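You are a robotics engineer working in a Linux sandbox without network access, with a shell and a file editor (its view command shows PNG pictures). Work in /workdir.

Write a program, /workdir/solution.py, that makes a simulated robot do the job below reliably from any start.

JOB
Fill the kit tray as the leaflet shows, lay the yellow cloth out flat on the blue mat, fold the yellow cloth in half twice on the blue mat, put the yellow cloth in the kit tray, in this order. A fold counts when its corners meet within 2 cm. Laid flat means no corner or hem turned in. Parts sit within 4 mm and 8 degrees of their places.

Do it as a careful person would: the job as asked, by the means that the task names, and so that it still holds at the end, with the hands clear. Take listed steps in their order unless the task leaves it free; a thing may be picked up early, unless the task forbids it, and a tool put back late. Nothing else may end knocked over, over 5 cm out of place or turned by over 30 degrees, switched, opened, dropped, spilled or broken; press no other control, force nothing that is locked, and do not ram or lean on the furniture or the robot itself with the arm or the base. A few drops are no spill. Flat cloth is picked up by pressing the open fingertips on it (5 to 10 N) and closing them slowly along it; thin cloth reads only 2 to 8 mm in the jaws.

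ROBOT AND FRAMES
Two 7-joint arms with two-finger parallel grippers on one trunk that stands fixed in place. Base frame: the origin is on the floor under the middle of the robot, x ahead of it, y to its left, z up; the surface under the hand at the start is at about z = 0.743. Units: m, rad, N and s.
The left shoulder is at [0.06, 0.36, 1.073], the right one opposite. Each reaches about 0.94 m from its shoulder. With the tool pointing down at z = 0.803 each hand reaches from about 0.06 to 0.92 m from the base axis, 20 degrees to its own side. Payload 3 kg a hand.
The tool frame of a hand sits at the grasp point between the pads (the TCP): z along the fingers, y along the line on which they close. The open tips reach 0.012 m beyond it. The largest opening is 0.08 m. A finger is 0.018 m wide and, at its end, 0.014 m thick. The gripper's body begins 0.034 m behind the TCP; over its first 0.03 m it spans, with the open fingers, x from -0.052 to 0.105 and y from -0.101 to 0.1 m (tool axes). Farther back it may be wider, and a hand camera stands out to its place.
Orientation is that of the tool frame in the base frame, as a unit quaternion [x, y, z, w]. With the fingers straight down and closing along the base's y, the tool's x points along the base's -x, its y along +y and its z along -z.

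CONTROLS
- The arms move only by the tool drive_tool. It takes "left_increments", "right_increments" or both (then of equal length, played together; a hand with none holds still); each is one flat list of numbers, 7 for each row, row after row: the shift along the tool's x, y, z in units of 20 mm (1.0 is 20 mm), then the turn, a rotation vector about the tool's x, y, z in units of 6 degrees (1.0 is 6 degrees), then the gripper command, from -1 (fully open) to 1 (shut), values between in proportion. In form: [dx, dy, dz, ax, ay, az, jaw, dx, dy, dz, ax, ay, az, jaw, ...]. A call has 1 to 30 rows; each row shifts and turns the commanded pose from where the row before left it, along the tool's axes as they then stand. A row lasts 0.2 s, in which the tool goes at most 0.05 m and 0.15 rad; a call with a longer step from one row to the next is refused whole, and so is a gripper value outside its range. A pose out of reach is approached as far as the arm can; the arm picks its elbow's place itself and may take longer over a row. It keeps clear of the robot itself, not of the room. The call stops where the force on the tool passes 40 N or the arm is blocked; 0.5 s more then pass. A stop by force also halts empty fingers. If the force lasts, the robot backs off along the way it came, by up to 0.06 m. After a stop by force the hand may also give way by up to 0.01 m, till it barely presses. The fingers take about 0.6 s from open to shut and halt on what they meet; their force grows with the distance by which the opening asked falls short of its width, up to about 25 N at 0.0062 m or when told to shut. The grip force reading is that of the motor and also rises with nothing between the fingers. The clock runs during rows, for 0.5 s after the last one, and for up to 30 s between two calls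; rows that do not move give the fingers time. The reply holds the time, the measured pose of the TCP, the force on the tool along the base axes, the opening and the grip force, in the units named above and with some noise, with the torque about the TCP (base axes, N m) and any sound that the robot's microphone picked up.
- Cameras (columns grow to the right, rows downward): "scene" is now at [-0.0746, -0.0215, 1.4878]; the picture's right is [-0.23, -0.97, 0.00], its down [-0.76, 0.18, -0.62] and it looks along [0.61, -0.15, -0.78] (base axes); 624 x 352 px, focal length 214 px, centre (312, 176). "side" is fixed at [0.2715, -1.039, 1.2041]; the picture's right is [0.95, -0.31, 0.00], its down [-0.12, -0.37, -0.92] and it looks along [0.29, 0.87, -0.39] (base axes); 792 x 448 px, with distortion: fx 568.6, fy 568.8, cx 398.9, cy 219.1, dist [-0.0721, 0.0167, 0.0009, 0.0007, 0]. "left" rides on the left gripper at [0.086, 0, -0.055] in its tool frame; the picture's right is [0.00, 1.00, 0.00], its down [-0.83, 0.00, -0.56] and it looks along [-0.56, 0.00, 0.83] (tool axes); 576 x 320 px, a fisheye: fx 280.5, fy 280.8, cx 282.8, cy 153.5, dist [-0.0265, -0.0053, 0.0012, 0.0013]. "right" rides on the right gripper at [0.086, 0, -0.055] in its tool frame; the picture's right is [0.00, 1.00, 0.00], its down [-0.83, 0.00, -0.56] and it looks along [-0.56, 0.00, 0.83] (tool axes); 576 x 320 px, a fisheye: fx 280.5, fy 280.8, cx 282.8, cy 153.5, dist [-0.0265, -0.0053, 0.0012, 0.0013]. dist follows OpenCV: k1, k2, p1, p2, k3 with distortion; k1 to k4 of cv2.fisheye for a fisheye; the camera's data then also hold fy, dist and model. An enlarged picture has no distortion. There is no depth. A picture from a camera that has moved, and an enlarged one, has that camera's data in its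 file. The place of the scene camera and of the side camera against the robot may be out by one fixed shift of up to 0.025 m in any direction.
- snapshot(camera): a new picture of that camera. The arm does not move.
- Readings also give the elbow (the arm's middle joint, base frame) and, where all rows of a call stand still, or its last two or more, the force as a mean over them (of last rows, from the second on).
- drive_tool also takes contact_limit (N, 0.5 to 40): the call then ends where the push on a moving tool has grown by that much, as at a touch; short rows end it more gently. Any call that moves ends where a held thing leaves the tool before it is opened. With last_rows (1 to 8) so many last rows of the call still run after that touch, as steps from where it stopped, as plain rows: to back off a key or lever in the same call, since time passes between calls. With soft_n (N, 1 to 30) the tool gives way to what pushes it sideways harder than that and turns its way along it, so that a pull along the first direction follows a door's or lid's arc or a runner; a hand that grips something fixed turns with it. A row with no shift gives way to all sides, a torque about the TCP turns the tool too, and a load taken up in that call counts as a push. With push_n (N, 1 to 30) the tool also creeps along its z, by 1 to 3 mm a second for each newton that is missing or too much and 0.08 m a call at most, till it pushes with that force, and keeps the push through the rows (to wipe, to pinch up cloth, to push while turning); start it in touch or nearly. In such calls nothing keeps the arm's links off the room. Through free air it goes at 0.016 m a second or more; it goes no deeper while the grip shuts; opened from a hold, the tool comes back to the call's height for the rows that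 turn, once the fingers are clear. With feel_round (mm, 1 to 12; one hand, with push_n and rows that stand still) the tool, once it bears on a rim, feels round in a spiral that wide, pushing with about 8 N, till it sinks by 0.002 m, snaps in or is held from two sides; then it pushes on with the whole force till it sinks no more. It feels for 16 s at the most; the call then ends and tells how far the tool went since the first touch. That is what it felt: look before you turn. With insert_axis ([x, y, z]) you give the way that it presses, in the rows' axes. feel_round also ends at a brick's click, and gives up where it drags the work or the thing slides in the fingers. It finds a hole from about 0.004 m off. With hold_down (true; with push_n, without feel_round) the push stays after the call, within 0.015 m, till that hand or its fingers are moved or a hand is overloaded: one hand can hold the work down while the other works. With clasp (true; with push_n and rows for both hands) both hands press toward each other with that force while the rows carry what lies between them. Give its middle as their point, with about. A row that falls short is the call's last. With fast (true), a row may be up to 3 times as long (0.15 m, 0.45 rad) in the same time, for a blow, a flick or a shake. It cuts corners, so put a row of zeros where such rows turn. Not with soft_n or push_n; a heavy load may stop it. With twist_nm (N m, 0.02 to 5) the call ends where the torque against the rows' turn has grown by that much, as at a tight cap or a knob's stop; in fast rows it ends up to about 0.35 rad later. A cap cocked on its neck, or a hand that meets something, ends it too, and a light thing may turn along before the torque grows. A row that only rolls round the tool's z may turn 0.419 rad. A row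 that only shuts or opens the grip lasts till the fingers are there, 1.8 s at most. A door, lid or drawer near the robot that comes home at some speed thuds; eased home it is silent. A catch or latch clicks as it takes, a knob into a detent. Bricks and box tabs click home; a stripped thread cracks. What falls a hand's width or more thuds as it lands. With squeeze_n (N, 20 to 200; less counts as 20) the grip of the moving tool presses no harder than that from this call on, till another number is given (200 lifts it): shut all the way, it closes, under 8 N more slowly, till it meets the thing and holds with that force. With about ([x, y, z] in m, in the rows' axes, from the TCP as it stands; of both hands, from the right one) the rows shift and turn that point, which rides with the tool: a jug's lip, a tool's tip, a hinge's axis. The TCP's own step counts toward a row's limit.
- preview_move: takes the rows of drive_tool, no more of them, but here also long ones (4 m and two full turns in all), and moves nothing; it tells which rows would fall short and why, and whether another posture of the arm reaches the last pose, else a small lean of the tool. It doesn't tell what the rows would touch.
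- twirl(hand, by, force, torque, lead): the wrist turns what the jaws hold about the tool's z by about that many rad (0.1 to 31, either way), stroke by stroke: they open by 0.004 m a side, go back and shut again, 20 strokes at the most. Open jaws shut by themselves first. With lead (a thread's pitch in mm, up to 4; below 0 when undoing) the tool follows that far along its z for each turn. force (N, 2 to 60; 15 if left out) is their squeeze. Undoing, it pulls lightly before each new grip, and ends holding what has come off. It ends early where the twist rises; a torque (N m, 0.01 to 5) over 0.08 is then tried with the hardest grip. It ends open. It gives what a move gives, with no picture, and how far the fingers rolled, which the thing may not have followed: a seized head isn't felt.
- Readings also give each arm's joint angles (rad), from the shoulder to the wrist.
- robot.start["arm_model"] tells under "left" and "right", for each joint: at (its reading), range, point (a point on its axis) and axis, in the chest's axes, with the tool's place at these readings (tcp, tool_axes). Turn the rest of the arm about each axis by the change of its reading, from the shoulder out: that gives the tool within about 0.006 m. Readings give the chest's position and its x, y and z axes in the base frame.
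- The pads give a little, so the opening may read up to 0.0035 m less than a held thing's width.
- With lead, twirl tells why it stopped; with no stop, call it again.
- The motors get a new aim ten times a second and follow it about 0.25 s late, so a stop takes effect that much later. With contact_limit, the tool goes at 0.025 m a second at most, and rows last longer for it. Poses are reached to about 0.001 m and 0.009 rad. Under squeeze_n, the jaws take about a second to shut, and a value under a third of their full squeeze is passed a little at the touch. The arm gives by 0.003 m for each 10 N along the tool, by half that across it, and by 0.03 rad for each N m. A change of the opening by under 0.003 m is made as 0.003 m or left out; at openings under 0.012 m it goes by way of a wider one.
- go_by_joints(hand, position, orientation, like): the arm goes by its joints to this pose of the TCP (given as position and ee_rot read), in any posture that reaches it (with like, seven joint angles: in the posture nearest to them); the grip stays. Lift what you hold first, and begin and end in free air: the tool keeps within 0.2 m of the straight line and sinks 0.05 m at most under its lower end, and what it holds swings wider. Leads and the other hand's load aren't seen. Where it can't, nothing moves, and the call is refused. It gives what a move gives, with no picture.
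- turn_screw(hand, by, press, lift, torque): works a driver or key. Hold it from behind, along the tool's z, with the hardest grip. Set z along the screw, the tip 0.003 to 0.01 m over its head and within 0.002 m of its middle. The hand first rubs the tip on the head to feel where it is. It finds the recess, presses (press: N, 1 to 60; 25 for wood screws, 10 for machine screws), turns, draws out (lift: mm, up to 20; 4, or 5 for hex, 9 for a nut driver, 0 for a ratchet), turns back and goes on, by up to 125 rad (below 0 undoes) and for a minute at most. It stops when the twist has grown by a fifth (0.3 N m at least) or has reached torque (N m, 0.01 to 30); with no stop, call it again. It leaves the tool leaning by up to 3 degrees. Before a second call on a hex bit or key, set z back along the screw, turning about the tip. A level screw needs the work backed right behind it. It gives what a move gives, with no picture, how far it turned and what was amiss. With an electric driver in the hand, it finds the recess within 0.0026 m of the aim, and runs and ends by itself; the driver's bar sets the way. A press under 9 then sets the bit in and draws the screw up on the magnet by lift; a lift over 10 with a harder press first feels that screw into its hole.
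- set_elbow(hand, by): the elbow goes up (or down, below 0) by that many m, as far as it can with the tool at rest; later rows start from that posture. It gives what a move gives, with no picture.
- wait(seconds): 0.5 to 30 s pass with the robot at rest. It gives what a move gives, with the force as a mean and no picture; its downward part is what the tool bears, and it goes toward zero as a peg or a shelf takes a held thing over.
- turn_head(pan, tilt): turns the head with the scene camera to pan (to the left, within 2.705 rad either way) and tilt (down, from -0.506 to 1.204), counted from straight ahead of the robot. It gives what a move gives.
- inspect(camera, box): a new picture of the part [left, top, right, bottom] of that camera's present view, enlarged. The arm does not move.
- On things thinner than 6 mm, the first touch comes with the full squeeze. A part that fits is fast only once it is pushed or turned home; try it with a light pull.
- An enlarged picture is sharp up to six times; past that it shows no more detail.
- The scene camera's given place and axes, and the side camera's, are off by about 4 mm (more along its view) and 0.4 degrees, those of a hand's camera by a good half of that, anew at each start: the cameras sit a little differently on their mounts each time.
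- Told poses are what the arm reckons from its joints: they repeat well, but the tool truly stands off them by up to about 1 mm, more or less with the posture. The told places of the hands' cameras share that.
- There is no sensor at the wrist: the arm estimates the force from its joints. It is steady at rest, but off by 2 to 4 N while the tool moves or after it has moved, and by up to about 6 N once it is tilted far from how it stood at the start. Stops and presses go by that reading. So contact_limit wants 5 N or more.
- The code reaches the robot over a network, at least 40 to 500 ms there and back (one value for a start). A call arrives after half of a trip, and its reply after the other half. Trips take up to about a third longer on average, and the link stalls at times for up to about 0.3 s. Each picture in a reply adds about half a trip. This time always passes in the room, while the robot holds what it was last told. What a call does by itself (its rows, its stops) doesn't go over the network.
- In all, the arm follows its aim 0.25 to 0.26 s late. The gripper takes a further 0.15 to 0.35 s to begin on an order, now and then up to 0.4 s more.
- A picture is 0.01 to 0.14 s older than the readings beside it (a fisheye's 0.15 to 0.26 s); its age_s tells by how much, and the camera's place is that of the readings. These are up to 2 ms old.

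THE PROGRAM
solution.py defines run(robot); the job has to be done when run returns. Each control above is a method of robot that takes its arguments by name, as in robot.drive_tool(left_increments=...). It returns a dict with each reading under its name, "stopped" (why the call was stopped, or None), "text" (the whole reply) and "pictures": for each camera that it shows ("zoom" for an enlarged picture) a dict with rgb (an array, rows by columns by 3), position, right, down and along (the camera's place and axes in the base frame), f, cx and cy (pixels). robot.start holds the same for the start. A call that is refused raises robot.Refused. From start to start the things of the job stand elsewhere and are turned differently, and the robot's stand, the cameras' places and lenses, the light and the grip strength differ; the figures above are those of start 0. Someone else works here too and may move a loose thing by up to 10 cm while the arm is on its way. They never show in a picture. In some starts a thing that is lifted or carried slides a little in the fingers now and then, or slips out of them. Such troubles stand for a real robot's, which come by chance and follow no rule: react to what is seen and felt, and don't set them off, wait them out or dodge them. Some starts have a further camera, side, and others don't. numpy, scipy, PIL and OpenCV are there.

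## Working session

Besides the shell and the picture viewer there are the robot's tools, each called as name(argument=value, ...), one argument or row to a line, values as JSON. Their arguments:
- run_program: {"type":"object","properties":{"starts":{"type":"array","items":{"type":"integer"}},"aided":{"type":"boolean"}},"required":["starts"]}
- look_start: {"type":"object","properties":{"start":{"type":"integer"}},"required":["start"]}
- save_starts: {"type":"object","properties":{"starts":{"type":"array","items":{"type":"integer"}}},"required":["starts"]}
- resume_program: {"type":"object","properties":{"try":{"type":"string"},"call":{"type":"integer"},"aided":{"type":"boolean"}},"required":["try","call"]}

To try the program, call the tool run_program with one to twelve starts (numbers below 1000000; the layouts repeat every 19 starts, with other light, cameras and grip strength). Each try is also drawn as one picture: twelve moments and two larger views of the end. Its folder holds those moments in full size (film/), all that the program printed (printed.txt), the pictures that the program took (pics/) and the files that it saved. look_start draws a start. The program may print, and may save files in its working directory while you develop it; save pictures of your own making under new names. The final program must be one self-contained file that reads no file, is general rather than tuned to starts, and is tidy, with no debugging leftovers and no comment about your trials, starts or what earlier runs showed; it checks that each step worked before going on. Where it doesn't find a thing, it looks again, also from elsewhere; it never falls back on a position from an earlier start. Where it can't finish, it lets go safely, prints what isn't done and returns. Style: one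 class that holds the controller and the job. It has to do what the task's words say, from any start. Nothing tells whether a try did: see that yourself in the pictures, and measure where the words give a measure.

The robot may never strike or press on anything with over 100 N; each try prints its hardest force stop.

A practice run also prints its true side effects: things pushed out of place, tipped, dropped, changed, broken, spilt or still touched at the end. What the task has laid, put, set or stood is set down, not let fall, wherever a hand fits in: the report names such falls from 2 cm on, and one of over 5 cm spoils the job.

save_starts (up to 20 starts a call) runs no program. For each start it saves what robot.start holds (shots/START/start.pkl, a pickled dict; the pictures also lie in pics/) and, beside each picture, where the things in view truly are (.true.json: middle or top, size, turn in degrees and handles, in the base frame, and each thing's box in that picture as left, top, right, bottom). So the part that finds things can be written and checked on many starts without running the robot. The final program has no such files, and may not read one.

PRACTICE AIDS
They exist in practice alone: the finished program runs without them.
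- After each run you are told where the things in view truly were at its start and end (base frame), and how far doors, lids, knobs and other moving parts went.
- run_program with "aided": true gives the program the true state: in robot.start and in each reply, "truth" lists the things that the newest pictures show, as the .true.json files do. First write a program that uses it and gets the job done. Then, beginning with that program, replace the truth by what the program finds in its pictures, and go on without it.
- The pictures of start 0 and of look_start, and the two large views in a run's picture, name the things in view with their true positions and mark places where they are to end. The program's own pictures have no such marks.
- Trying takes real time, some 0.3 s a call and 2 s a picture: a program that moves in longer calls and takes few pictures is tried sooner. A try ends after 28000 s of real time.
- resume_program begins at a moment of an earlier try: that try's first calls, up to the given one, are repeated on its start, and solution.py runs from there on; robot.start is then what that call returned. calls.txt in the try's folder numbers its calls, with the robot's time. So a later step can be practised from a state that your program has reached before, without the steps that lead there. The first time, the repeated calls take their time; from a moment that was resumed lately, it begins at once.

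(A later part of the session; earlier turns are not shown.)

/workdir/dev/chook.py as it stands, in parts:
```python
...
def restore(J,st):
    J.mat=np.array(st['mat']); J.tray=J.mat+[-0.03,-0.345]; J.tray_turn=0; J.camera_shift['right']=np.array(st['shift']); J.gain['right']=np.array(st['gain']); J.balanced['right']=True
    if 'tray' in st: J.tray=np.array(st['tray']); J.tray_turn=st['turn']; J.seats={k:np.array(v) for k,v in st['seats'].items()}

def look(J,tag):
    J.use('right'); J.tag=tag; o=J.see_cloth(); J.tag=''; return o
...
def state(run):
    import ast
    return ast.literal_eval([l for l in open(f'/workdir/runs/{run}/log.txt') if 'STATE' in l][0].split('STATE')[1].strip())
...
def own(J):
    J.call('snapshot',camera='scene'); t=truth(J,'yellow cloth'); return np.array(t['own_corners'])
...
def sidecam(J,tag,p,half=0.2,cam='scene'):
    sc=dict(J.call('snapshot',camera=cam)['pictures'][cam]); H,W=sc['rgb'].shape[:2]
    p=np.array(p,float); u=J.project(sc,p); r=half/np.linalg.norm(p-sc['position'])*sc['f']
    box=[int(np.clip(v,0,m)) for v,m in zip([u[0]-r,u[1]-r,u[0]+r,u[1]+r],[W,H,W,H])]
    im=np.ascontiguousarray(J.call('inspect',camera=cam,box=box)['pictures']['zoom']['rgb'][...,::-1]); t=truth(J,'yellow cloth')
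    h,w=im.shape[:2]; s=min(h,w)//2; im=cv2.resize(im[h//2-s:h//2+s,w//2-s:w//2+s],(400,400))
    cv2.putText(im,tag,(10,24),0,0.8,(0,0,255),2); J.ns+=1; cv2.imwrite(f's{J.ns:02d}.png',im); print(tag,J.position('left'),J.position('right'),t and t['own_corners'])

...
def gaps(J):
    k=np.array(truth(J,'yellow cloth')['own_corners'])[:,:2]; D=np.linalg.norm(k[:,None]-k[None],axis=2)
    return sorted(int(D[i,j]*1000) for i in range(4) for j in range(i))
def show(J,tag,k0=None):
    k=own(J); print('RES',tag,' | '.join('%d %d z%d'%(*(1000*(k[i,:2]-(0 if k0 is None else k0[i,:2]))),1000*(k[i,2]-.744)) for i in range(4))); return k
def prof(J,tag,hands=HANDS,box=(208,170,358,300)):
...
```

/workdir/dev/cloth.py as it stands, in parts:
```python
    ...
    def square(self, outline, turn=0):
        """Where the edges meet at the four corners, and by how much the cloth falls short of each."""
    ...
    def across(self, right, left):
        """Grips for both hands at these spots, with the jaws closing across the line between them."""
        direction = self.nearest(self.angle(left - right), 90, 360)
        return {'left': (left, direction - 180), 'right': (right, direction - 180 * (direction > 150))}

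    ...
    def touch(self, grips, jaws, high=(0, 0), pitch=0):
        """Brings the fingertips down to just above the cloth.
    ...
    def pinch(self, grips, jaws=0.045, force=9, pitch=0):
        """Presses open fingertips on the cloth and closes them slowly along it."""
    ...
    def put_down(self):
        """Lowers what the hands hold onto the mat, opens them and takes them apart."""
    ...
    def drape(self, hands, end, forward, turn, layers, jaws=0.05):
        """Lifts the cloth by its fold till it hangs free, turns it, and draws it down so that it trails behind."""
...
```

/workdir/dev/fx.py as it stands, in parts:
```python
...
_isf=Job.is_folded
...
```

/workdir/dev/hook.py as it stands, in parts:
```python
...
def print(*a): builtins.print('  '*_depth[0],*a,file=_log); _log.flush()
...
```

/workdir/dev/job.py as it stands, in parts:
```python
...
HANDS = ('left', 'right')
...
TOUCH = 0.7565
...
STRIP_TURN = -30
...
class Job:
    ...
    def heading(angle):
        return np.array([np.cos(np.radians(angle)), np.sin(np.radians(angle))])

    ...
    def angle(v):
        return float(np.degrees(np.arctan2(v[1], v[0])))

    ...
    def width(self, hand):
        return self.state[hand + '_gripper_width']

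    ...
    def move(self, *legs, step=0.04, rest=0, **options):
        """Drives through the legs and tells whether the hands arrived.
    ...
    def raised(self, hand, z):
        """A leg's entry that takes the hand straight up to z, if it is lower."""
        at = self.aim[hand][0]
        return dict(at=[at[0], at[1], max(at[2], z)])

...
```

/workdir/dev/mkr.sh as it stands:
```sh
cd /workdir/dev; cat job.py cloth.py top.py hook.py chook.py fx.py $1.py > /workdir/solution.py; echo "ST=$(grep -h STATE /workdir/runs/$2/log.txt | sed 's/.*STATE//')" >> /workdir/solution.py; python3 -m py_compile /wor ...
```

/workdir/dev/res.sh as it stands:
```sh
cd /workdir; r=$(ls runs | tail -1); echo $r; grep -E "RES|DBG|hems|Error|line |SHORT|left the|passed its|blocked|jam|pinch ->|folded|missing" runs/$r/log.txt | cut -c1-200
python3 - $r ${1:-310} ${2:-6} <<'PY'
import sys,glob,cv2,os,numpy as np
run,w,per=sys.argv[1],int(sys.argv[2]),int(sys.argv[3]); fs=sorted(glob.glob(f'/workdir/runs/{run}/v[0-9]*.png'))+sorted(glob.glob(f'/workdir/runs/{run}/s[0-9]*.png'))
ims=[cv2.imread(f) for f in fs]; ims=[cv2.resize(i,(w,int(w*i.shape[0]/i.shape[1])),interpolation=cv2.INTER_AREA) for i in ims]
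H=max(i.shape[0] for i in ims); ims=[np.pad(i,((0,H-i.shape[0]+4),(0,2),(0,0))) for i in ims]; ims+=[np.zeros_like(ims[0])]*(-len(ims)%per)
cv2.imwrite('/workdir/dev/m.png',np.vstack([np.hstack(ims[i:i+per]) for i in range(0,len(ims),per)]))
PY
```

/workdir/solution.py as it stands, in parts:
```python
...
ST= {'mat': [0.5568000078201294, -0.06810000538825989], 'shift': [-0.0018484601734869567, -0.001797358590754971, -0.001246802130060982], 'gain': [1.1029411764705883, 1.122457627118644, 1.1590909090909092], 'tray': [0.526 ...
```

```bash
cd /workdir && cat > dev/d4.py <<'EOF'
def f2geo(J,o,inset=0.016):
    nr,fr,fl,nl=J.square(o,STRIP_TURN)[0]; right,left=(nr+fr)/2,(nl+fl)/2
    along=J.heading(J.angle(fr+fl-nr-nl)+90)
    return (right+left)/2+(np.linalg.norm(left-right)/2-inset)*along,along
def rel(J,tag,k0,along):
    k=own(J); f=J.heading(J.angle(along)-90); d=(k-k0)[:,:2]
    print('RES',tag,'w',J.width('left'),J.width('right'),'long',np.round(d@f*1000),'across',np.round(d@along*1000),'T',J.state['left_wrist_torque'],J.state['right_wrist_torque']); return k
def dev(J):
    restore(J,ST); o=look(J,'a'); spot,along=f2geo(J,o); f=J.heading(J.angle(along)-90)
    for span,force,pitch,tilt,apart,rows in [(0.08,12,0,0,0.112,8),(0.08,12,0,0.8,0.112,8),(0.08,12,0,-0.8,0.112,8),(0.08,6,0,0,0.112,8),(0.08,15,0,0,0.112,20),(0.05,12,0,0,0.112,5)]:
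        k0=own(J); g=J.across(spot-apart*along,spot); J.touch(g,span,tilt*f,pitch)
        H={h:{} for h in g}
        J.move({**H,'rows':8},push_n=force); rel(J,'press',k0,along)
        J.move({**H,'rows':2},{**{h:dict(jaws=0.0) for h in g},'rows':rows},rest=5,push_n=force)
        rel(J,f'pinch {span} {force} {pitch} {tilt} {rows}',k0,along); prof(J,f'{span} {force} {tilt}')
        J.move({**H,'rows':2},{**{h:dict(jaws=span) for h in g},'rows':rows},rest=5,push_n=force)
        J.move({h:J.raised(h,0.83) for h in g}); rel(J,'undone',k0,along)
    look(J,'b')
EOF
sh dev/mkr.sh d4 048_start32
```

```text
(no output)
```

resume_program(
  try="077_start32",
  call=239,
  aided=true,
)

```text
start 32: the program ran to its end; ended at 663 s after 76 calls; force stops 0; side effects: none; picture: runs/078_start32/film.png
truly, at the start (base frame, m): green service fuse middle [0.515, 0.286, 0.765], turned -145.0 degrees; red service fuse middle [0.492, 0.34, 0.765], turned 35.0 degrees; blue service fuse middle [0.385, 0.276, 0.765], turned 121.0 degrees; yellow service fuse middle [0.453, 0.168, 0.765], turned 53.0 degrees; purple tape roll middle [0.441, 0.429, 0.749], turned -129.0 degrees; yellow cloth middle [0.649, 0.293, 0.757], its own corners [[0.666, 0.39, 0.741], [0.646, 0.3, 0.741], [0.603, 0.157, 0.741], [0.578, 0.321, 0.742]], 26% lying open; blue mat top [0.56, -0.07, 0.743], turned -90.0 degrees; kit tray top [0.49, -0.415, 0.744], turned -90.0 degrees; service kit leaflet middle [0.933, -0.275, 0.873], turned -84.0 degrees; kit tray middle [0.53, -0.415, 0.76], turned -90.0 degrees
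truly, at the end (base frame, m): green service fuse middle [0.639, -0.328, 0.769], turned -118.0 degrees; red service fuse middle [0.639, -0.361, 0.769], turned 64.0 degrees; blue service fuse middle [0.64, -0.396, 0.769], turned 129.0 degrees; yellow service fuse middle [0.639, -0.429, 0.769], turned 70.0 degrees; purple tape roll middle [0.639, -0.486, 0.771], turned -102.0 degrees; yellow cloth middle [0.549, -0.07, 0.746], its own corners [[0.392, -0.058, 0.744], [0.388, -0.047, 0.744], [0.639, -0.199, 0.744], [0.643, -0.198, 0.745]], 49% lying open; blue mat top [0.56, -0.07, 0.743], turned -90.0 degrees; kit tray top [0.49, -0.415, 0.744], turned -90.0 degrees
```

```bash
cd /workdir && sh dev/res.sh 380 4
```

```text
078_start32
 RES press w 0.0799 0.0797 long [0. 0. 0. 0.] across [1. 0. 0. 1.] T [0.07, 0.19, -0.03] [0.27, 0.21, 0.12]
 RES pinch 0.08 12 0 0 8 w 0.0079 0.0029 long [ 36.  31. -34. -34.] across [ 4.  5. -1.  0.] T [-0.06, -0.06, 0.12] [0.2, 0.11, 0.09]
 RES undone w 0.0799 0.0799 long [ 3. -1. -9. -4.] across [11. 13. -6. -3.] T [0.14, -0.21, -0.12] [0.18, -0.03, 0.05]
 RES press w 0.0799 0.0799 long [0. 0. 0. 0.] across [0. 0. 0. 0.] T [0.51, 0.29, -0.07] [0.25, 0.56, 0.23]
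 RES pinch 0.08 12 0 0.8 8 w 0.0024 0.0034 long [ 39.  33. -21. -23.] across [-7. -4.  3.  3.] T [0.14, 0.15, 0.05] [0.1, 0.25, -0.05]
 RES undone w 0.0794 0.0797 long [ 1. -5. -4. -1.] across [-0.  4.  6.  8.] T [0.0, -0.2, -0.11] [0.24, 0.04, 0.04]
 RES press w 0.0792 0.0794 long [-2. -1. -1. -1.] across [ 3. -1.  0.  0.] T [-0.02, -0.39, 0.01] [-0.12, -0.09, -0.21]
 RES pinch 0.08 12 0 -0.8 8 w 0.0029 0.006 long [ 31.  31. -35. -36.] across [-3. -5.  0.  1.] T [0.22, -0.06, -0.11] [0.06, -0.05, -0.09]
 RES undone w 0.0799 0.0797 long [-4. -3. -1. -2.] across [ 1.  1.  1. -0.] T [0.18, 0.02, -0.05] [0.09, -0.12, -0.11]
 RES press w 0.0799 0.0797 long [1. 0. 0. 0.] across [1. 0. 0. 0.] T [0.15, -0.1, -0.03] [0.17, 0.02, 0.0]
 RES pinch 0.08 6 0 0 8 w 0.0029 0.0055 long [ 34.  33. -33. -35.] across [-11. -14.  -1.  -2.] T [0.34, -0.29, -0.01] [0.02, 0.03, -0.04]
 RES undone w 0.0797 0.0797 long [-0. -0.  1.  0.] across [-1. -1.  2.  1.] T [0.07, -0.14, -0.02] [0.11, 0.05, 0.01]
 RES press w 0.0799 0.0797 long [0. 0. 1. 0.] across [0. 0. 1. 0.] T [0.14, 0.13, -0.04] [0.04, 0.15, -0.06]
 RES pinch 0.08 15 0 0 20 w 0.0026 0.0058 long [ 36.  35. -34. -34.] across [-6. -8. -1. -0.] T [0.09, -0.31, -0.09] [-0.02, 0.19, -0.09]
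 RES undone w 0.0799 0.0799 long [0. 0. 1. 1.] across [1. 1. 2. 2.] T [0.08, -0.34, -0.13] [0.14, 0.19, -0.02]
 RES press w 0.0499 0.0502 long [1. 0. 0. 0.] across [1. 0. 0. 0.] T [0.15, 0.08, -0.07] [0.2, 0.03, 0.01]
 RES pinch 0.05 12 0 0 5 w 0.0034 0.0108 long [ 18.  17. -18. -18.] across [ -9. -12.  -1.  -0.] T [0.23, -0.14, -0.07] [0.14, -0.12, -0.07]
 RES undone w 0.0502 0.0504 long [-1.  1.  1.  0.] across [-5. -8.  3.  4.] T [0.13, -0.25, -0.04] [0.21, -0.07, 0.1]
```

View /workdir/dev/m.png

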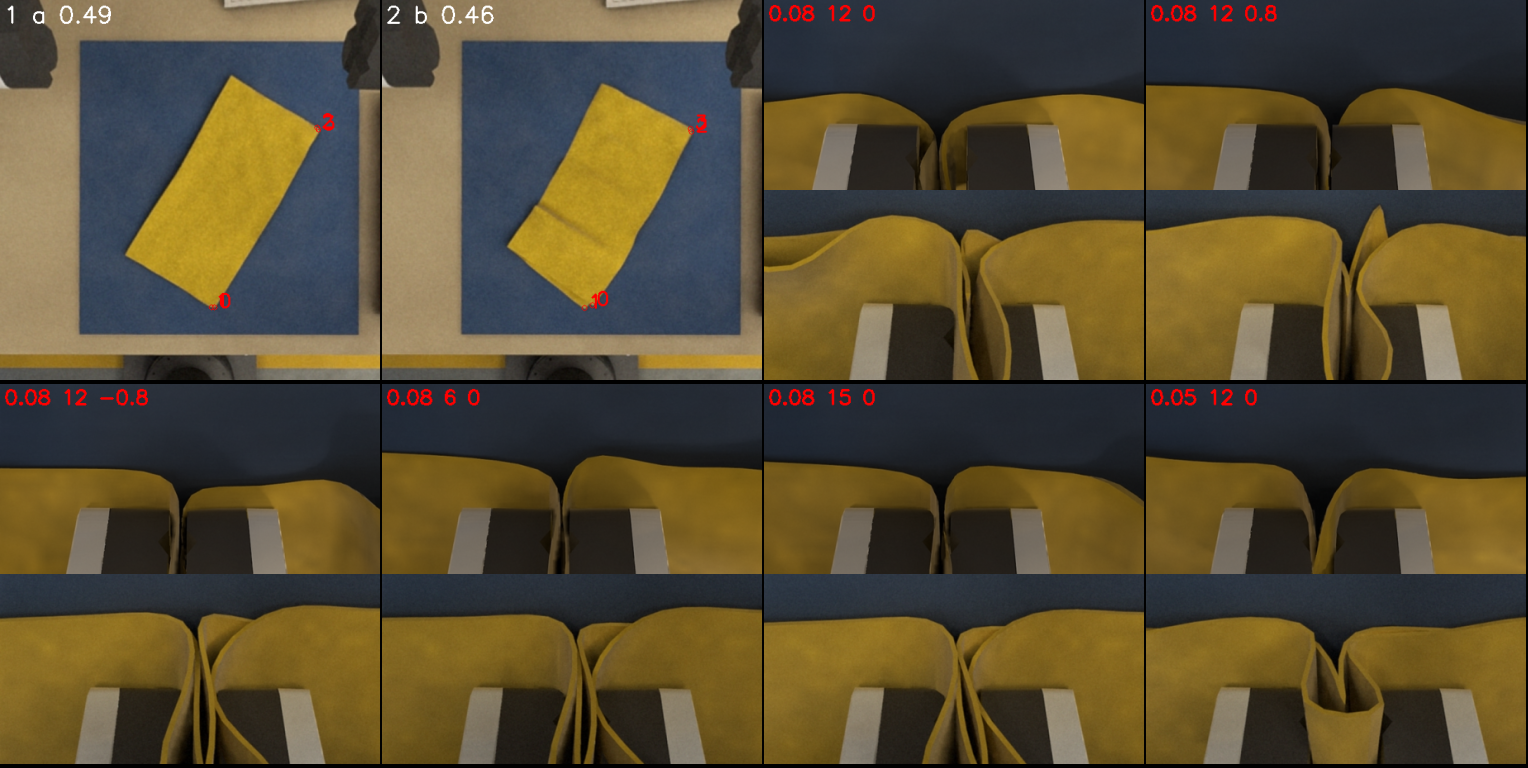

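```bash
cd /workdir && cat > dev/d4.py <<'EOF'
def f2geo(J,o,inset=0.016):
    nr,fr,fl,nl=J.square(o,STRIP_TURN)[0]; right,left=(nr+fr)/2,(nl+fl)/2
    along=J.heading(J.angle(fr+fl-nr-nl)+90)
    return (right+left)/2+(np.linalg.norm(left-right)/2-inset)*along,along
def rel(J,tag,p,along):
    k=own(J); f=J.heading(J.angle(along)-90); d=k[:,:2]-p
    print('RES',tag,'w',J.width('left'),J.width('right'),'long',np.round(d@f*1000),'across',np.round(d@along*1000),'z',np.round(k[:,2]*1000-744)); return k
def dev(J):
    restore(J,ST); o=look(J,'a'); spot,along=f2geo(J,o,INSET); f=J.heading(J.angle(along)-90)
    g=J.across(spot-APART*along,spot); rel(J,'before',spot,along)
    J.pinch(g,SPAN,FORCE,PITCH); rel(J,'pinched',spot,along); prof(J,'p')
    for z in (0.06,0.09,0.12,0.15):
        J.move({h:J.raised(h,TOUCH+z) for h in g},step=0.015); rel(J,f'up {z}',spot,along)
    prof(J,'up'); sidecam(J,'up',[*spot-0.05*along,0.83],0.15)
    end = np.array([np.clip(J.mat[0] + 0.03, 0.53, 0.62), max(J.mat[1], -0.14)])
    J.drape(HANDS, end, J.heading(STRIP_TURN), STRIP_TURN + 90 - J.angle(along), 4)
    J.put_down(); o=look(J,'f2'); print('RES',gaps(J),J.ncall); show(J,'end'); _isf(J,o,2)
INSET,APART,SPAN,FORCE,PITCH=0.016,0.112,0.08,12,0
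EOF
sh dev/mkr.sh d4 048_start32
```

```text
(no output)
```

resume_program(
  try="077_start32",
  call=239,
  aided=true,
)

```text
start 32: the program ran to its end; ended at 561 s after 40 calls; force stops 0; side effects: none; picture: runs/079_start32/film.png
truly, at the start (base frame, m): green service fuse middle [0.515, 0.286, 0.765], turned -145.0 degrees; red service fuse middle [0.492, 0.34, 0.765], turned 35.0 degrees; blue service fuse middle [0.385, 0.276, 0.765], turned 121.0 degrees; yellow service fuse middle [0.453, 0.168, 0.765], turned 53.0 degrees; purple tape roll middle [0.441, 0.429, 0.749], turned -129.0 degrees; yellow cloth middle [0.649, 0.293, 0.757], its own corners [[0.666, 0.39, 0.741], [0.646, 0.3, 0.741], [0.603, 0.157, 0.741], [0.578, 0.321, 0.742]], 26% lying open; blue mat top [0.56, -0.07, 0.743], turned -90.0 degrees; kit tray top [0.49, -0.415, 0.744], turned -90.0 degrees; service kit leaflet middle [0.933, -0.275, 0.873], turned -84.0 degrees; kit tray middle [0.53, -0.415, 0.76], turned -90.0 degrees
truly, at the end (base frame, m): green service fuse middle [0.639, -0.328, 0.769], turned -118.0 degrees; red service fuse middle [0.639, -0.361, 0.769], turned 64.0 degrees; blue service fuse middle [0.64, -0.396, 0.769], turned 129.0 degrees; yellow service fuse middle [0.639, -0.429, 0.769], turned 70.0 degrees; purple tape roll middle [0.639, -0.486, 0.771], turned -102.0 degrees; yellow cloth middle [0.55, -0.053, 0.746], its own corners [[0.456, -0.077, 0.747], [0.448, -0.053, 0.746], [0.456, -0.081, 0.747], [0.46, -0.088, 0.744]], 28% lying open; blue mat top [0.56, -0.07, 0.743], turned -90.0 degrees; kit tray top [0.49, -0.415, 0.744], turned -90.0 degrees
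```

```bash
cd /workdir && sh dev/res.sh 380 5
```

```text
079_start32
 RES before w 0.0497 0.0797 long [-147. -149.  147.  146.] across [-134. -130. -130. -134.] z [0. 0. 0. 2.]
 jam [0.0024, 0.0082]
 pinch -> True [0.0024, 0.0029]
 RES pinched w 0.0024 0.0029 long [-112. -119.  109.  108.] across [-128. -122. -134. -135.] z [0. 0. 0. 2.]
 RES up 0.06 w 0.0024 0.0029 long [-89. -95.  83.  82.] across [-131. -124. -137. -139.] z [0. 0. 0. 1.]
 RES up 0.09 w 0.0024 0.0029 long [-55. -63.  52.  51.] across [-132. -126. -136. -137.] z [0. 0. 0. 0.]
 RES up 0.12 w 0.0024 0.0029 long [-17. -33. -10.  -3.] across [-129. -116. -132. -134.] z [3. 0. 7. 7.]
 RES up 0.15 w 0.0024 0.0029 long [-5. -4. -5.  4.] across [-129. -118. -134. -135.] z [33. 16. 37. 37.]
 DBG up [0.0024, 0.0029] -47 -58 z47 | -36 -50 z30 | -45 -63 z51 | -38 -68 z52
 DBG down [0.0024, 0.0031] -138 -4 z1 | -142 14 z2 | -132 -12 z3 | -128 -19 z0
 RES [4, 8, 11, 25, 29, 37] 39
 RES end 456 -77 z3 | 448 -53 z2 | 456 -81 z3 | 460 -88 z0
 folded 2 0.1567 0.1667 0.903 [18.  3.  1.  8.] [170. 144. 146. 164.]
```

View /workdir/dev/m.png

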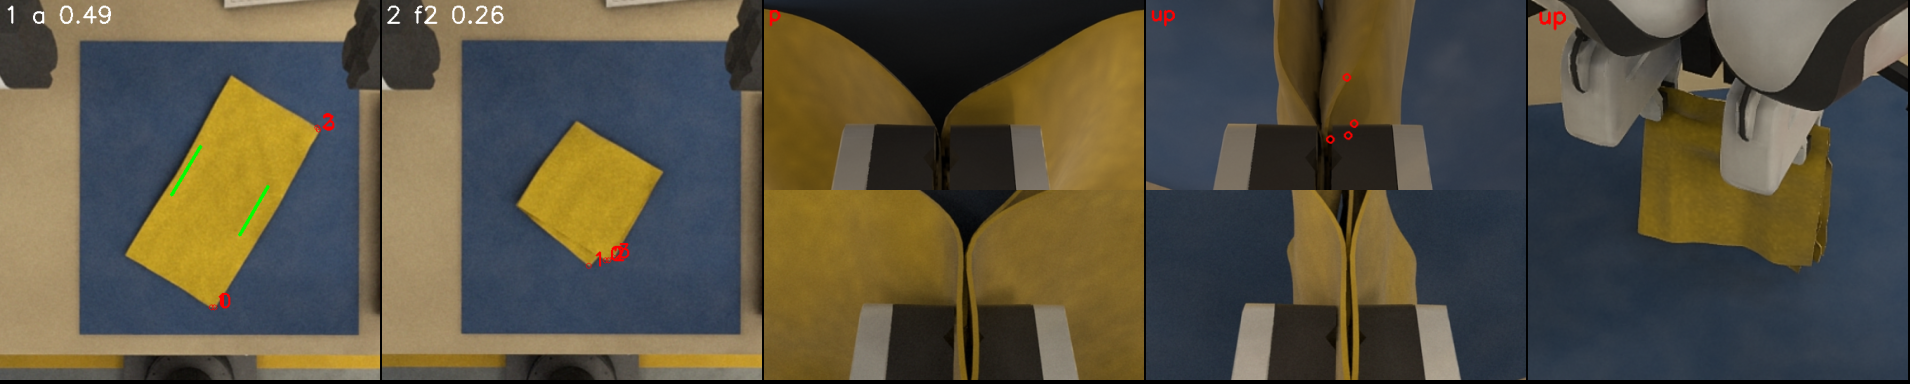

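```bash
cd /workdir && cat > dev/d4.py <<'EOF'
def f2geo(J,o,inset=0.016):
    nr,fr,fl,nl=J.square(o,STRIP_TURN)[0]; right,left=(nr+fr)/2,(nl+fl)/2
    along=J.heading(J.angle(fr+fl-nr-nl)+90)
    return (right+left)/2+(np.linalg.norm(left-right)/2-inset)*along,along
def rel(J,tag,p,along):
    k=own(J); f=J.heading(J.angle(along)-90); d=k[:,:2]-p
    print('RES',tag,'w',J.width('left'),J.width('right'),'long',np.round(d@f*1000),'across',np.round(d@along*1000),'z',np.round(k[:,2]*1000-744)); return k
def rp(J,tag): prof(J,tag,['right'],(218,170,348,320))
def dev(J):
    restore(J,ST); o=look(J,'a'); spot,along=f2geo(J,o,INSET); f=J.heading(J.angle(along)-90)
    g=J.across(spot-APART*along,spot); rel(J,'before',spot,along)
    J.touch(g,SPAN); H={h:{} for h in g}
    J.move({**H,'rows':5},push_n=FORCE)
    for w in (0.06,0.04,0.02,0.0):
        J.move({**{h:dict(jaws=w) for h in g},'rows':3},rest=3,push_n=FORCE); rel(J,f'w {w}',spot,along); rp(J,f'w {w}')
    for z in (0.004,0.015,0.04,0.09,0.15):
        J.move({h:J.raised(h,TOUCH+z) for h in g},step=0.015); rel(J,f'up {z}',spot,along); rp(J,f'z {z}')
    end = np.array([np.clip(J.mat[0] + 0.03, 0.53, 0.62), max(J.mat[1], -0.14)])
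    J.drape(HANDS, end, J.heading(STRIP_TURN), STRIP_TURN + 90 - J.angle(along), 4)
    J.put_down(); o=look(J,'f2'); print('RES',gaps(J),J.ncall); show(J,'end'); _isf(J,o,2)
INSET,APART,SPAN,FORCE,PITCH=0.016,0.112,0.08,12,0
EOF
sh dev/mkr.sh d4 048_start32
```

```text
(no output)
```

resume_program(
  try="077_start32",
  call=239,
  aided=true,
)

```text
start 32: the program ran to its end; ended at 563 s after 48 calls; force stops 0; side effects: none; picture: runs/080_start32/film.png
truly, at the start (base frame, m): green service fuse middle [0.515, 0.286, 0.765], turned -145.0 degrees; red service fuse middle [0.492, 0.34, 0.765], turned 35.0 degrees; blue service fuse middle [0.385, 0.276, 0.765], turned 121.0 degrees; yellow service fuse middle [0.453, 0.168, 0.765], turned 53.0 degrees; purple tape roll middle [0.441, 0.429, 0.749], turned -129.0 degrees; yellow cloth middle [0.649, 0.293, 0.757], its own corners [[0.666, 0.39, 0.741], [0.646, 0.3, 0.741], [0.603, 0.157, 0.741], [0.578, 0.321, 0.742]], 26% lying open; blue mat top [0.56, -0.07, 0.743], turned -90.0 degrees; kit tray top [0.49, -0.415, 0.744], turned -90.0 degrees; service kit leaflet middle [0.933, -0.275, 0.873], turned -84.0 degrees; kit tray middle [0.53, -0.415, 0.76], turned -90.0 degrees
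truly, at the end (base frame, m): green service fuse middle [0.639, -0.328, 0.769], turned -118.0 degrees; red service fuse middle [0.639, -0.361, 0.769], turned 64.0 degrees; blue service fuse middle [0.64, -0.396, 0.769], turned 129.0 degrees; yellow service fuse middle [0.639, -0.429, 0.769], turned 70.0 degrees; purple tape roll middle [0.639, -0.486, 0.771], turned -102.0 degrees; yellow cloth middle [0.551, -0.059, 0.746], its own corners [[0.458, -0.094, 0.748], [0.449, -0.069, 0.747], [0.46, -0.091, 0.747], [0.465, -0.097, 0.744]], 28% lying open; blue mat top [0.56, -0.07, 0.743], turned -90.0 degrees; kit tray top [0.49, -0.415, 0.744], turned -90.0 degrees
```

```bash
cd /workdir && sh dev/res.sh 310 6
```

```text
080_start32
 RES before w 0.0497 0.0797 long [-147. -149.  148.  146.] across [-134. -131. -131. -134.] z [0. 0. 0. 2.]
 RES w 0.06 w 0.06 0.0595 long [-136. -138.  137.  137.] across [-132. -130. -130. -132.] z [0. 0. 0. 1.]
 RES w 0.04 w 0.0401 0.0403 long [-126. -128.  128.  127.] across [-132. -130. -131. -132.] z [0. 0. 0. 1.]
 RES w 0.02 w 0.0192 0.0199 long [-117. -118.  120.  119.] across [-132. -130. -131. -131.] z [0. 0. 0. 1.]
 RES w 0.0 w 0.0053 0.0029 long [-111. -120.  115.  115.] across [-131. -123. -133. -135.] z [0. 0. 0. 2.]
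 RES up 0.004 w 0.0048 0.0029 long [-111. -121.  116.  115.] across [-132. -123. -134. -135.] z [0. 0. 0. 2.]
 RES up 0.015 w 0.0029 0.0029 long [-116. -125.  115.  115.] across [-132. -124. -135. -136.] z [0. 0. 0. 2.]
 RES up 0.04 w 0.0029 0.0029 long [-104. -114.  100.   99.] across [-130. -122. -137. -138.] z [0. 0. 0. 2.]
 RES up 0.09 w 0.0029 0.0029 long [-55. -65.  55.  57.] across [-137. -129. -137. -137.] z [0. 0. 0. 0.]
 RES up 0.15 w 0.0029 0.0029 long [-5. -7. -1.  7.] across [-136. -123. -136. -136.] z [36. 17. 35. 36.]
 DBG up [0.0029, 0.0029] -48 -66 z50 | -41 -53 z31 | -43 -68 z50 | -35 -72 z51
 DBG down [0.0031, 0.0029] -140 -10 z2 | -145 10 z3 | -134 -12 z2 | -129 -19 z0
 RES [3, 7, 7, 24, 26, 32] 47
 RES end 458 -94 z4 | 449 -69 z3 | 460 -91 z3 | 465 -97 z0
 folded 2 0.152 0.1661 0.923 [15.  1.  2.  5.] [166. 146. 149. 154.]
```

View /workdir/dev/m.png

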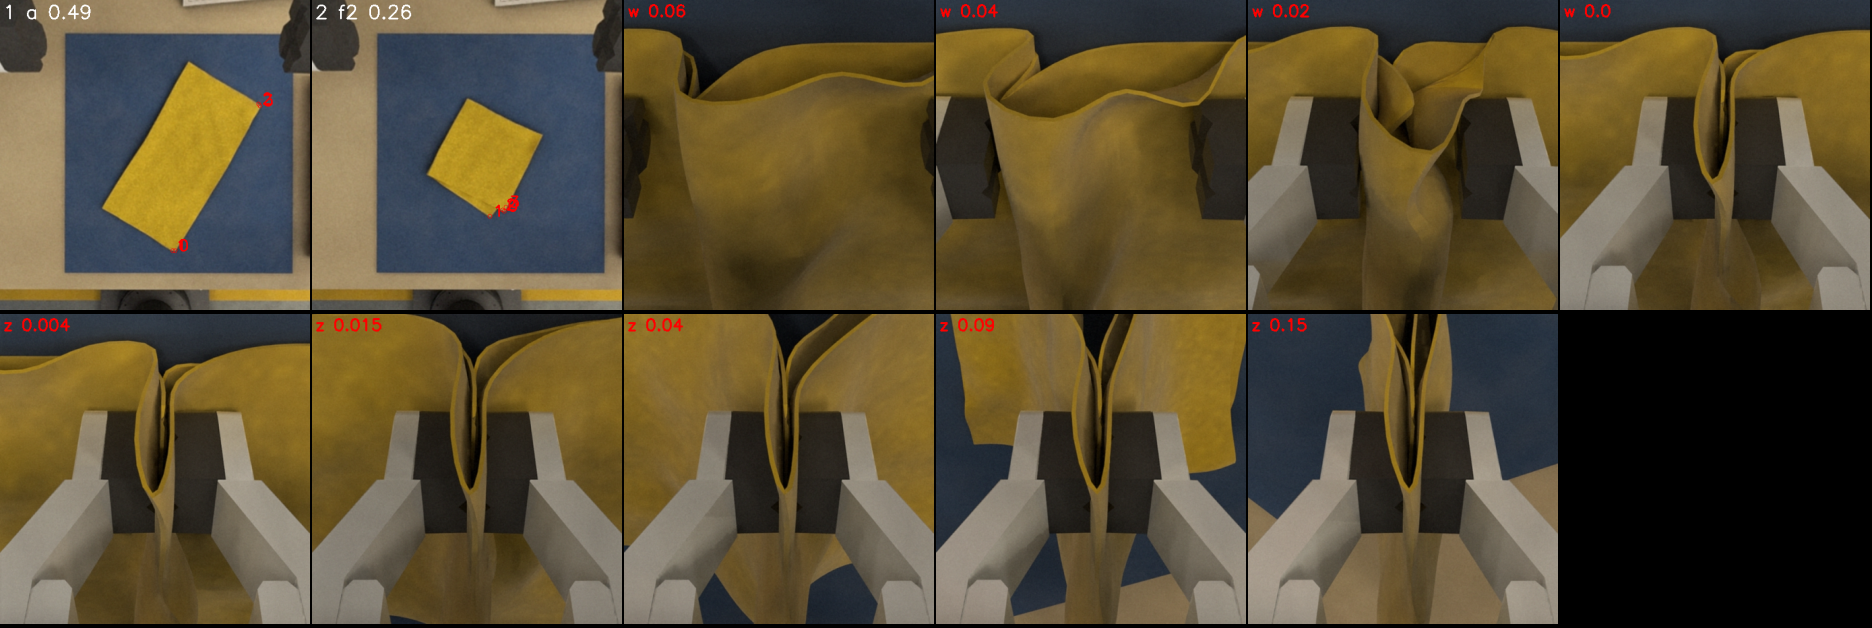

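```bash
cd /workdir && ls runs/080_start32/pics | head -60; python3 - <<'EOF'
import cv2,glob,numpy as np
fs=sorted(glob.glob('/workdir/runs/080_start32/pics/*zoom*.png'))
print(fs); ims=[cv2.imread(f) for f in fs[1:5]]; print([i.shape for i in ims])
ims=[cv2.resize(i[:int(i.shape[0]*0.65)],None,fx=900/i.shape[1],fy=900/i.shape[1],interpolation=cv2.INTER_CUBIC) for i in ims]
im=np.vstack([np.hstack(ims[:2]),np.hstack(ims[2:])]); cv2.imwrite('/workdir/dev/m.png',np.uint8(np.clip(im*1.5,0,255)))
EOF
```

```text
286_zoom.json
286_zoom.png
290_zoom.json
290_zoom.png
291_scene.json
291_scene.png
295_scene.json
295_scene.png
296_zoom.json
296_zoom.png
298_scene.json
298_scene.png
299_zoom.json
299_zoom.png
301_scene.json
301_scene.png
302_zoom.json
302_zoom.png
304_scene.json
304_scene.png
305_zoom.json
305_zoom.png
307_scene.json
307_scene.png
308_zoom.json
308_zoom.png
310_scene.json
310_scene.png
311_zoom.json
311_zoom.png
313_scene.json
313_scene.png
314_zoom.json
314_zoom.png
316_scene.json
316_scene.png
317_zoom.json
317_zoom.png
319_scene.json
319_scene.png
320_zoom.json
320_zoom.png
322_scene.json
322_scene.png
324_scene.json
324_scene.png
333_zoom.json
333_zoom.png
334_scene.json
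334_scene.png
['/workdir/runs/080_start32/pics/286_zoom.png', '/workdir/runs/080_start32/pics/290_zoom.png', '/workdir/runs/080_start32/pics/296_zoom.png', '/workdir/runs/080_start32/pics/299_zoom.png', '/workdir/runs/080_start32/pics/302_zoom.png', '/workdir/runs/080_start32/pics/305_zoom.png', '/workdir/runs/080_start32/pics/308_zoom.png', '/workdir/runs/080_start32/pics/311_zoom.png', '/workdir/runs/080_start32/pics/314_zoom.png', '/workdir/runs/080_start32/pics/317_zoom.png', '/workdir/runs/080_start32/pics/320_zoom.png', '/workdir/runs/080_start32/pics/333_zoom.png']
[(576, 576, 3), (576, 576, 3), (576, 576, 3), (576, 576, 3)]
```

View /workdir/dev/m.png

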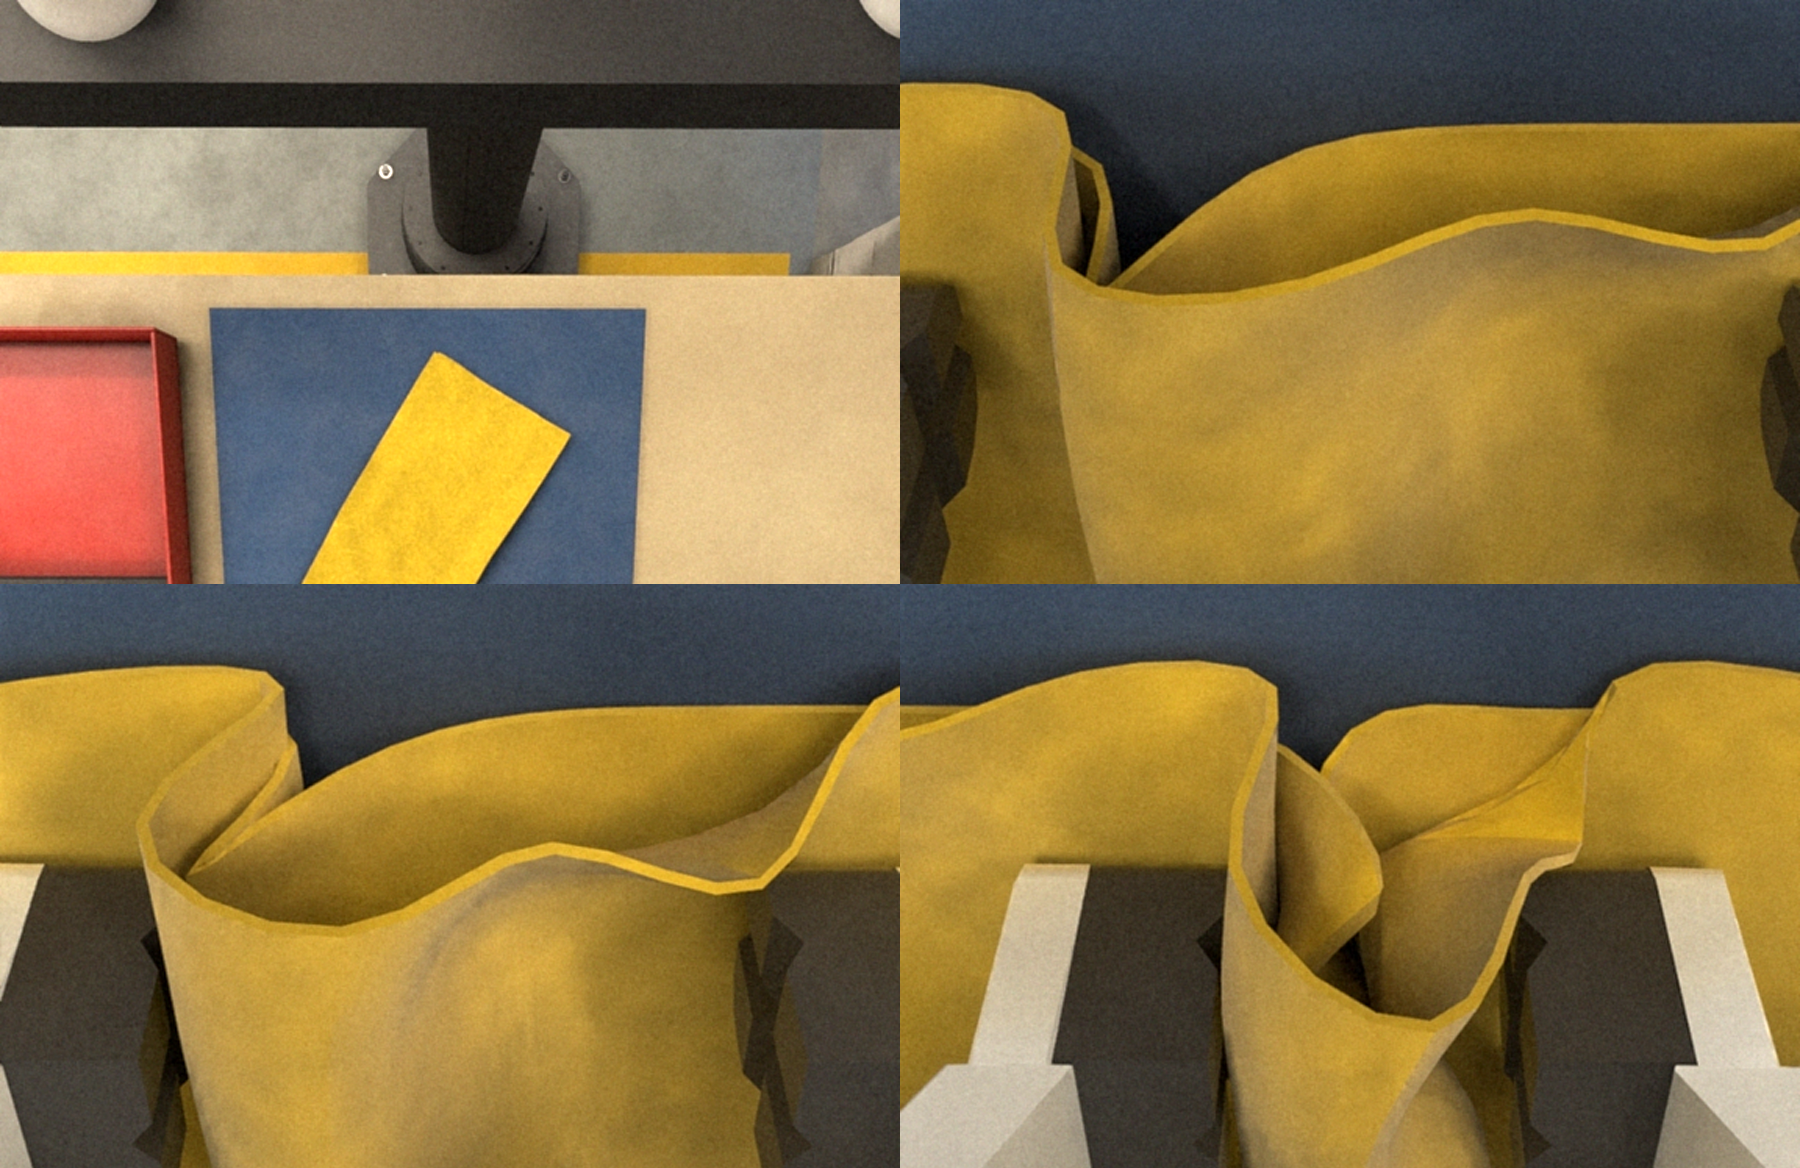

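```bash
cd /workdir && cat > dev/d4.py <<'EOF'
def f2geo(J,o,inset=0.016):
    nr,fr,fl,nl=J.square(o,STRIP_TURN)[0]; right,left=(nr+fr)/2,(nl+fl)/2
    along=J.heading(J.angle(fr+fl-nr-nl)+90)
    return (right+left)/2+(np.linalg.norm(left-right)/2-inset)*along,along
def rel(J,tag,p,along):
    k=own(J); f=J.heading(J.angle(along)-90); d=k[:,:2]-p
    print('RES',tag,'w',J.width('left'),J.width('right'),'long',np.round(d@f*1000),'across',np.round(d@along*1000),'z',np.round(k[:,2]*1000-744)); return k
def rp(J,tag): prof(J,tag,['right'],(218,170,348,320))
def dev(J):
    restore(J,ST); o=look(J,'a'); spot,along=f2geo(J,o,INSET); f=J.heading(J.angle(along)-90)
    g=J.across(spot-APART*along,spot); rel(J,'before',spot,along); H={h:{} for h in g}
    for n,ws in enumerate(STEPS):
        if n:
            J.move({h:dict(jaws=J.width(h)+0.01) for h in g},rest=2); J.move({h:J.raised(h,0.8) for h in g},step=0.01); rel(J,'let go',spot,along); rp(J,'go')
        J.touch(g,ws[0]) if not n else J.move({h:dict(jaws=ws[0]) for h in g},{h:dict(at=[*g[h][0],TOUCH+0.0025]) for h in g},step=0.008)
        J.move({**H,'rows':5},push_n=FORCE)
        for w in ws[1:]:
            J.move({**{h:dict(jaws=w) for h in g},'rows':3},rest=3,push_n=FORCE); rel(J,f'w {w}',spot,along); rp(J,f'w {w}')
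    for z in (0.015,0.15):
        J.move({h:J.raised(h,TOUCH+z) for h in g},step=0.015); rel(J,f'up {z}',spot,along); rp(J,f'z {z}')
    end = np.array([np.clip(J.mat[0] + 0.03, 0.53, 0.62), max(J.mat[1], -0.14)])
    J.drape(HANDS, end, J.heading(STRIP_TURN), STRIP_TURN + 90 - J.angle(along), 4)
    J.put_down(); o=look(J,'f2'); print('RES',gaps(J),J.ncall); show(J,'end'); _isf(J,o,2)
INSET,APART,FORCE=0.016,0.112,12
STEPS=[(0.048,0.03,0.015,0.0)]
EOF
sh dev/mkr.sh d4 048_start32
```

```text
(no output)
```

resume_program(
  try="077_start32",
  call=239,
  aided=true,
)

```text
start 32: the program ran to its end; ended at 551 s after 36 calls; force stops 0; side effects: none; picture: runs/081_start32/film.png
truly, at the start (base frame, m): green service fuse middle [0.515, 0.286, 0.765], turned -145.0 degrees; red service fuse middle [0.492, 0.34, 0.765], turned 35.0 degrees; blue service fuse middle [0.385, 0.276, 0.765], turned 121.0 degrees; yellow service fuse middle [0.453, 0.168, 0.765], turned 53.0 degrees; purple tape roll middle [0.441, 0.429, 0.749], turned -129.0 degrees; yellow cloth middle [0.649, 0.293, 0.757], its own corners [[0.666, 0.39, 0.741], [0.646, 0.3, 0.741], [0.603, 0.157, 0.741], [0.578, 0.321, 0.742]], 26% lying open; blue mat top [0.56, -0.07, 0.743], turned -90.0 degrees; kit tray top [0.49, -0.415, 0.744], turned -90.0 degrees; service kit leaflet middle [0.933, -0.275, 0.873], turned -84.0 degrees; kit tray middle [0.53, -0.415, 0.76], turned -90.0 degrees
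truly, at the end (base frame, m): green service fuse middle [0.639, -0.328, 0.769], turned -118.0 degrees; red service fuse middle [0.639, -0.361, 0.769], turned 64.0 degrees; blue service fuse middle [0.64, -0.396, 0.769], turned 129.0 degrees; yellow service fuse middle [0.639, -0.429, 0.769], turned 70.0 degrees; purple tape roll middle [0.639, -0.486, 0.771], turned -102.0 degrees; yellow cloth middle [0.535, -0.034, 0.749], its own corners [[0.439, -0.062, 0.745], [0.438, -0.018, 0.755], [0.448, -0.029, 0.748], [0.442, -0.065, 0.744]], 29% lying open; blue mat top [0.56, -0.07, 0.743], turned -90.0 degrees; kit tray top [0.49, -0.415, 0.744], turned -90.0 degrees
```

```bash
cd /workdir && sh dev/res.sh 270 7; cp dev/m.png dev/m1.png; sed -i 's/^STEPS=.*/STEPS=[(0.036,0.018,0.0),(0.06,0.03,0.0)]/' dev/d4.py; sh dev/mkr.sh d4 048_start32
```

```text
081_start32
 RES before w 0.0497 0.0797 long [-147. -149.  147.  146.] across [-134. -130. -130. -134.] z [0. 0. 0. 2.]
 RES w 0.03 w 0.0293 0.03 long [-138. -139.  139.  138.] across [-132. -129. -130. -132.] z [0. 0. 0. 2.]
 RES w 0.015 w 0.0154 0.0144 long [-131. -137.  142.  131.] across [-132. -126. -125. -132.] z [0. 0. 0. 4.]
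 ~ 14 {'push_n': 12} stopped in row 2 (right hand): the held thing left the tool; the commanded  l[0.5875, -0.0249, 0.7571] F[-0.1, -0.7, 2.4] w0.0041 r[0.528, -0.1204, 0.7573] F[-0.3, 0.0, 1.5] w0.00
 RES w 0.0 w 0.0041 0.0053 long [-130. -140.  143.  129.] across [-132. -122. -127. -136.] z [0. 0. 0. 5.]
 RES up 0.015 w 0.0055 0.0019 long [-130. -140.  143.  129.] across [-131. -122. -125. -134.] z [0. 0. 0. 5.]
 RES up 0.15 w 0.0055 0.0019 long [ -9. -14.  18.  16.] across [-132. -106. -110. -129.] z [16.  0.  0. 17.]
 DBG up [0.0055, 0.0019] -52 -59 z32 | -20 -26 z3 | -16 -35 z5 | -31 -68 z33
 DBG down [0.0055, 0.0019] -154 2 z0 | -154 47 z11 | -138 39 z6 | -146 2 z1
 RES [4, 14, 34, 36, 44, 47] 35
 RES end 439 -62 z1 | 438 -18 z11 | 448 -29 z4 | 442 -65 z0
 folded 2 0.1592 0.173 0.877 [27.  4.  5.  3.] [180. 153. 153. 152.]
```

resume_program(
  try="077_start32",
  call=239,
  aided=true,
)

```text
start 32: the program ran to its end; ended at 567 s after 45 calls; force stops 0; side effects: none; picture: runs/082_start32/film.png
truly, at the start (base frame, m): green service fuse middle [0.515, 0.286, 0.765], turned -145.0 degrees; red service fuse middle [0.492, 0.34, 0.765], turned 35.0 degrees; blue service fuse middle [0.385, 0.276, 0.765], turned 121.0 degrees; yellow service fuse middle [0.453, 0.168, 0.765], turned 53.0 degrees; purple tape roll middle [0.441, 0.429, 0.749], turned -129.0 degrees; yellow cloth middle [0.649, 0.293, 0.757], its own corners [[0.666, 0.39, 0.741], [0.646, 0.3, 0.741], [0.603, 0.157, 0.741], [0.578, 0.321, 0.742]], 26% lying open; blue mat top [0.56, -0.07, 0.743], turned -90.0 degrees; kit tray top [0.49, -0.415, 0.744], turned -90.0 degrees; service kit leaflet middle [0.933, -0.275, 0.873], turned -84.0 degrees; kit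 tray middle [0.53, -0.415, 0.76], turned -90.0 degrees
truly, at the end (base frame, m): green service fuse middle [0.639, -0.328, 0.769], turned -118.0 degrees; red service fuse middle [0.639, -0.361, 0.769], turned 64.0 degrees; blue service fuse middle [0.64, -0.396, 0.769], turned 129.0 degrees; yellow service fuse middle [0.639, -0.429, 0.769], turned 70.0 degrees; purple tape roll middle [0.639, -0.486, 0.771], turned -102.0 degrees; yellow cloth middle [0.545, -0.05, 0.746], its own corners [[0.451, -0.08, 0.746], [0.444, -0.057, 0.75], [0.444, -0.06, 0.747], [0.459, -0.083, 0.744]], 28% lying open; blue mat top [0.56, -0.07, 0.743], turned -90.0 degrees; kit tray top [0.49, -0.415, 0.744], turned -90.0 degrees
```

```bash
cd /workdir && sh dev/res.sh 270 7; python3 -c "
import cv2,numpy as np
cv2.imwrite('dev/m.png',np.vstack([cv2.imread('dev/m1.png'),cv2.imread('dev/m.png')]))"
```

```text
082_start32
 RES before w 0.0497 0.0797 long [-147. -149.  147.  146.] across [-134. -130. -130. -134.] z [0. 0. 0. 2.]
 RES w 0.018 w 0.0178 0.018 long [-137. -141.  141.  139.] across [-132. -128. -129. -130.] z [0. 0. 0. 2.]
 RES w 0.0 w 0.0026 0.0019 long [-131. -137.  140.  132.] across [-132. -126. -126. -131.] z [0. 0. 0. 4.]
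 RES let go w 0.0127 0.012 long [-135. -143.  144.  135.] across [-131. -124. -127. -132.] z [0. 0. 0. 4.]
 RES w 0.03 w 0.0283 0.0283 long [-119. -128.  132.  122.] across [-130. -124. -126. -132.] z [0. 0. 0. 4.]
 RES w 0.0 w 0.0029 0.0031 long [-112. -125.  128.  113.] across [-129. -118. -125. -132.] z [0. 0. 0. 4.]
 RES up 0.015 w 0.0029 0.0031 long [-116. -128.  128.  114.] across [-130. -119. -122. -130.] z [0. 0. 0. 4.]
 RES up 0.15 w 0.0029 0.0031 long [-9. -9. -5.  4.] across [-133. -117. -118. -130.] z [36. 17. 20. 36.]
 DBG up [0.0029, 0.0031] -49 -63 z51 | -42 -48 z32 | -37 -53 z34 | -34 -67 z50
 DBG down [0.0029, 0.0034] -139 -9 z1 | -144 11 z5 | -143 8 z3 | -128 -14 z0
 RES [2, 8, 21, 24, 27, 30] 44
 RES end 451 -80 z2 | 444 -57 z6 | 444 -60 z3 | 459 -83 z0
 folded 2 0.1499 0.1656 0.937 [13.  2.  5.  5.] [168. 148. 150. 150.]
```

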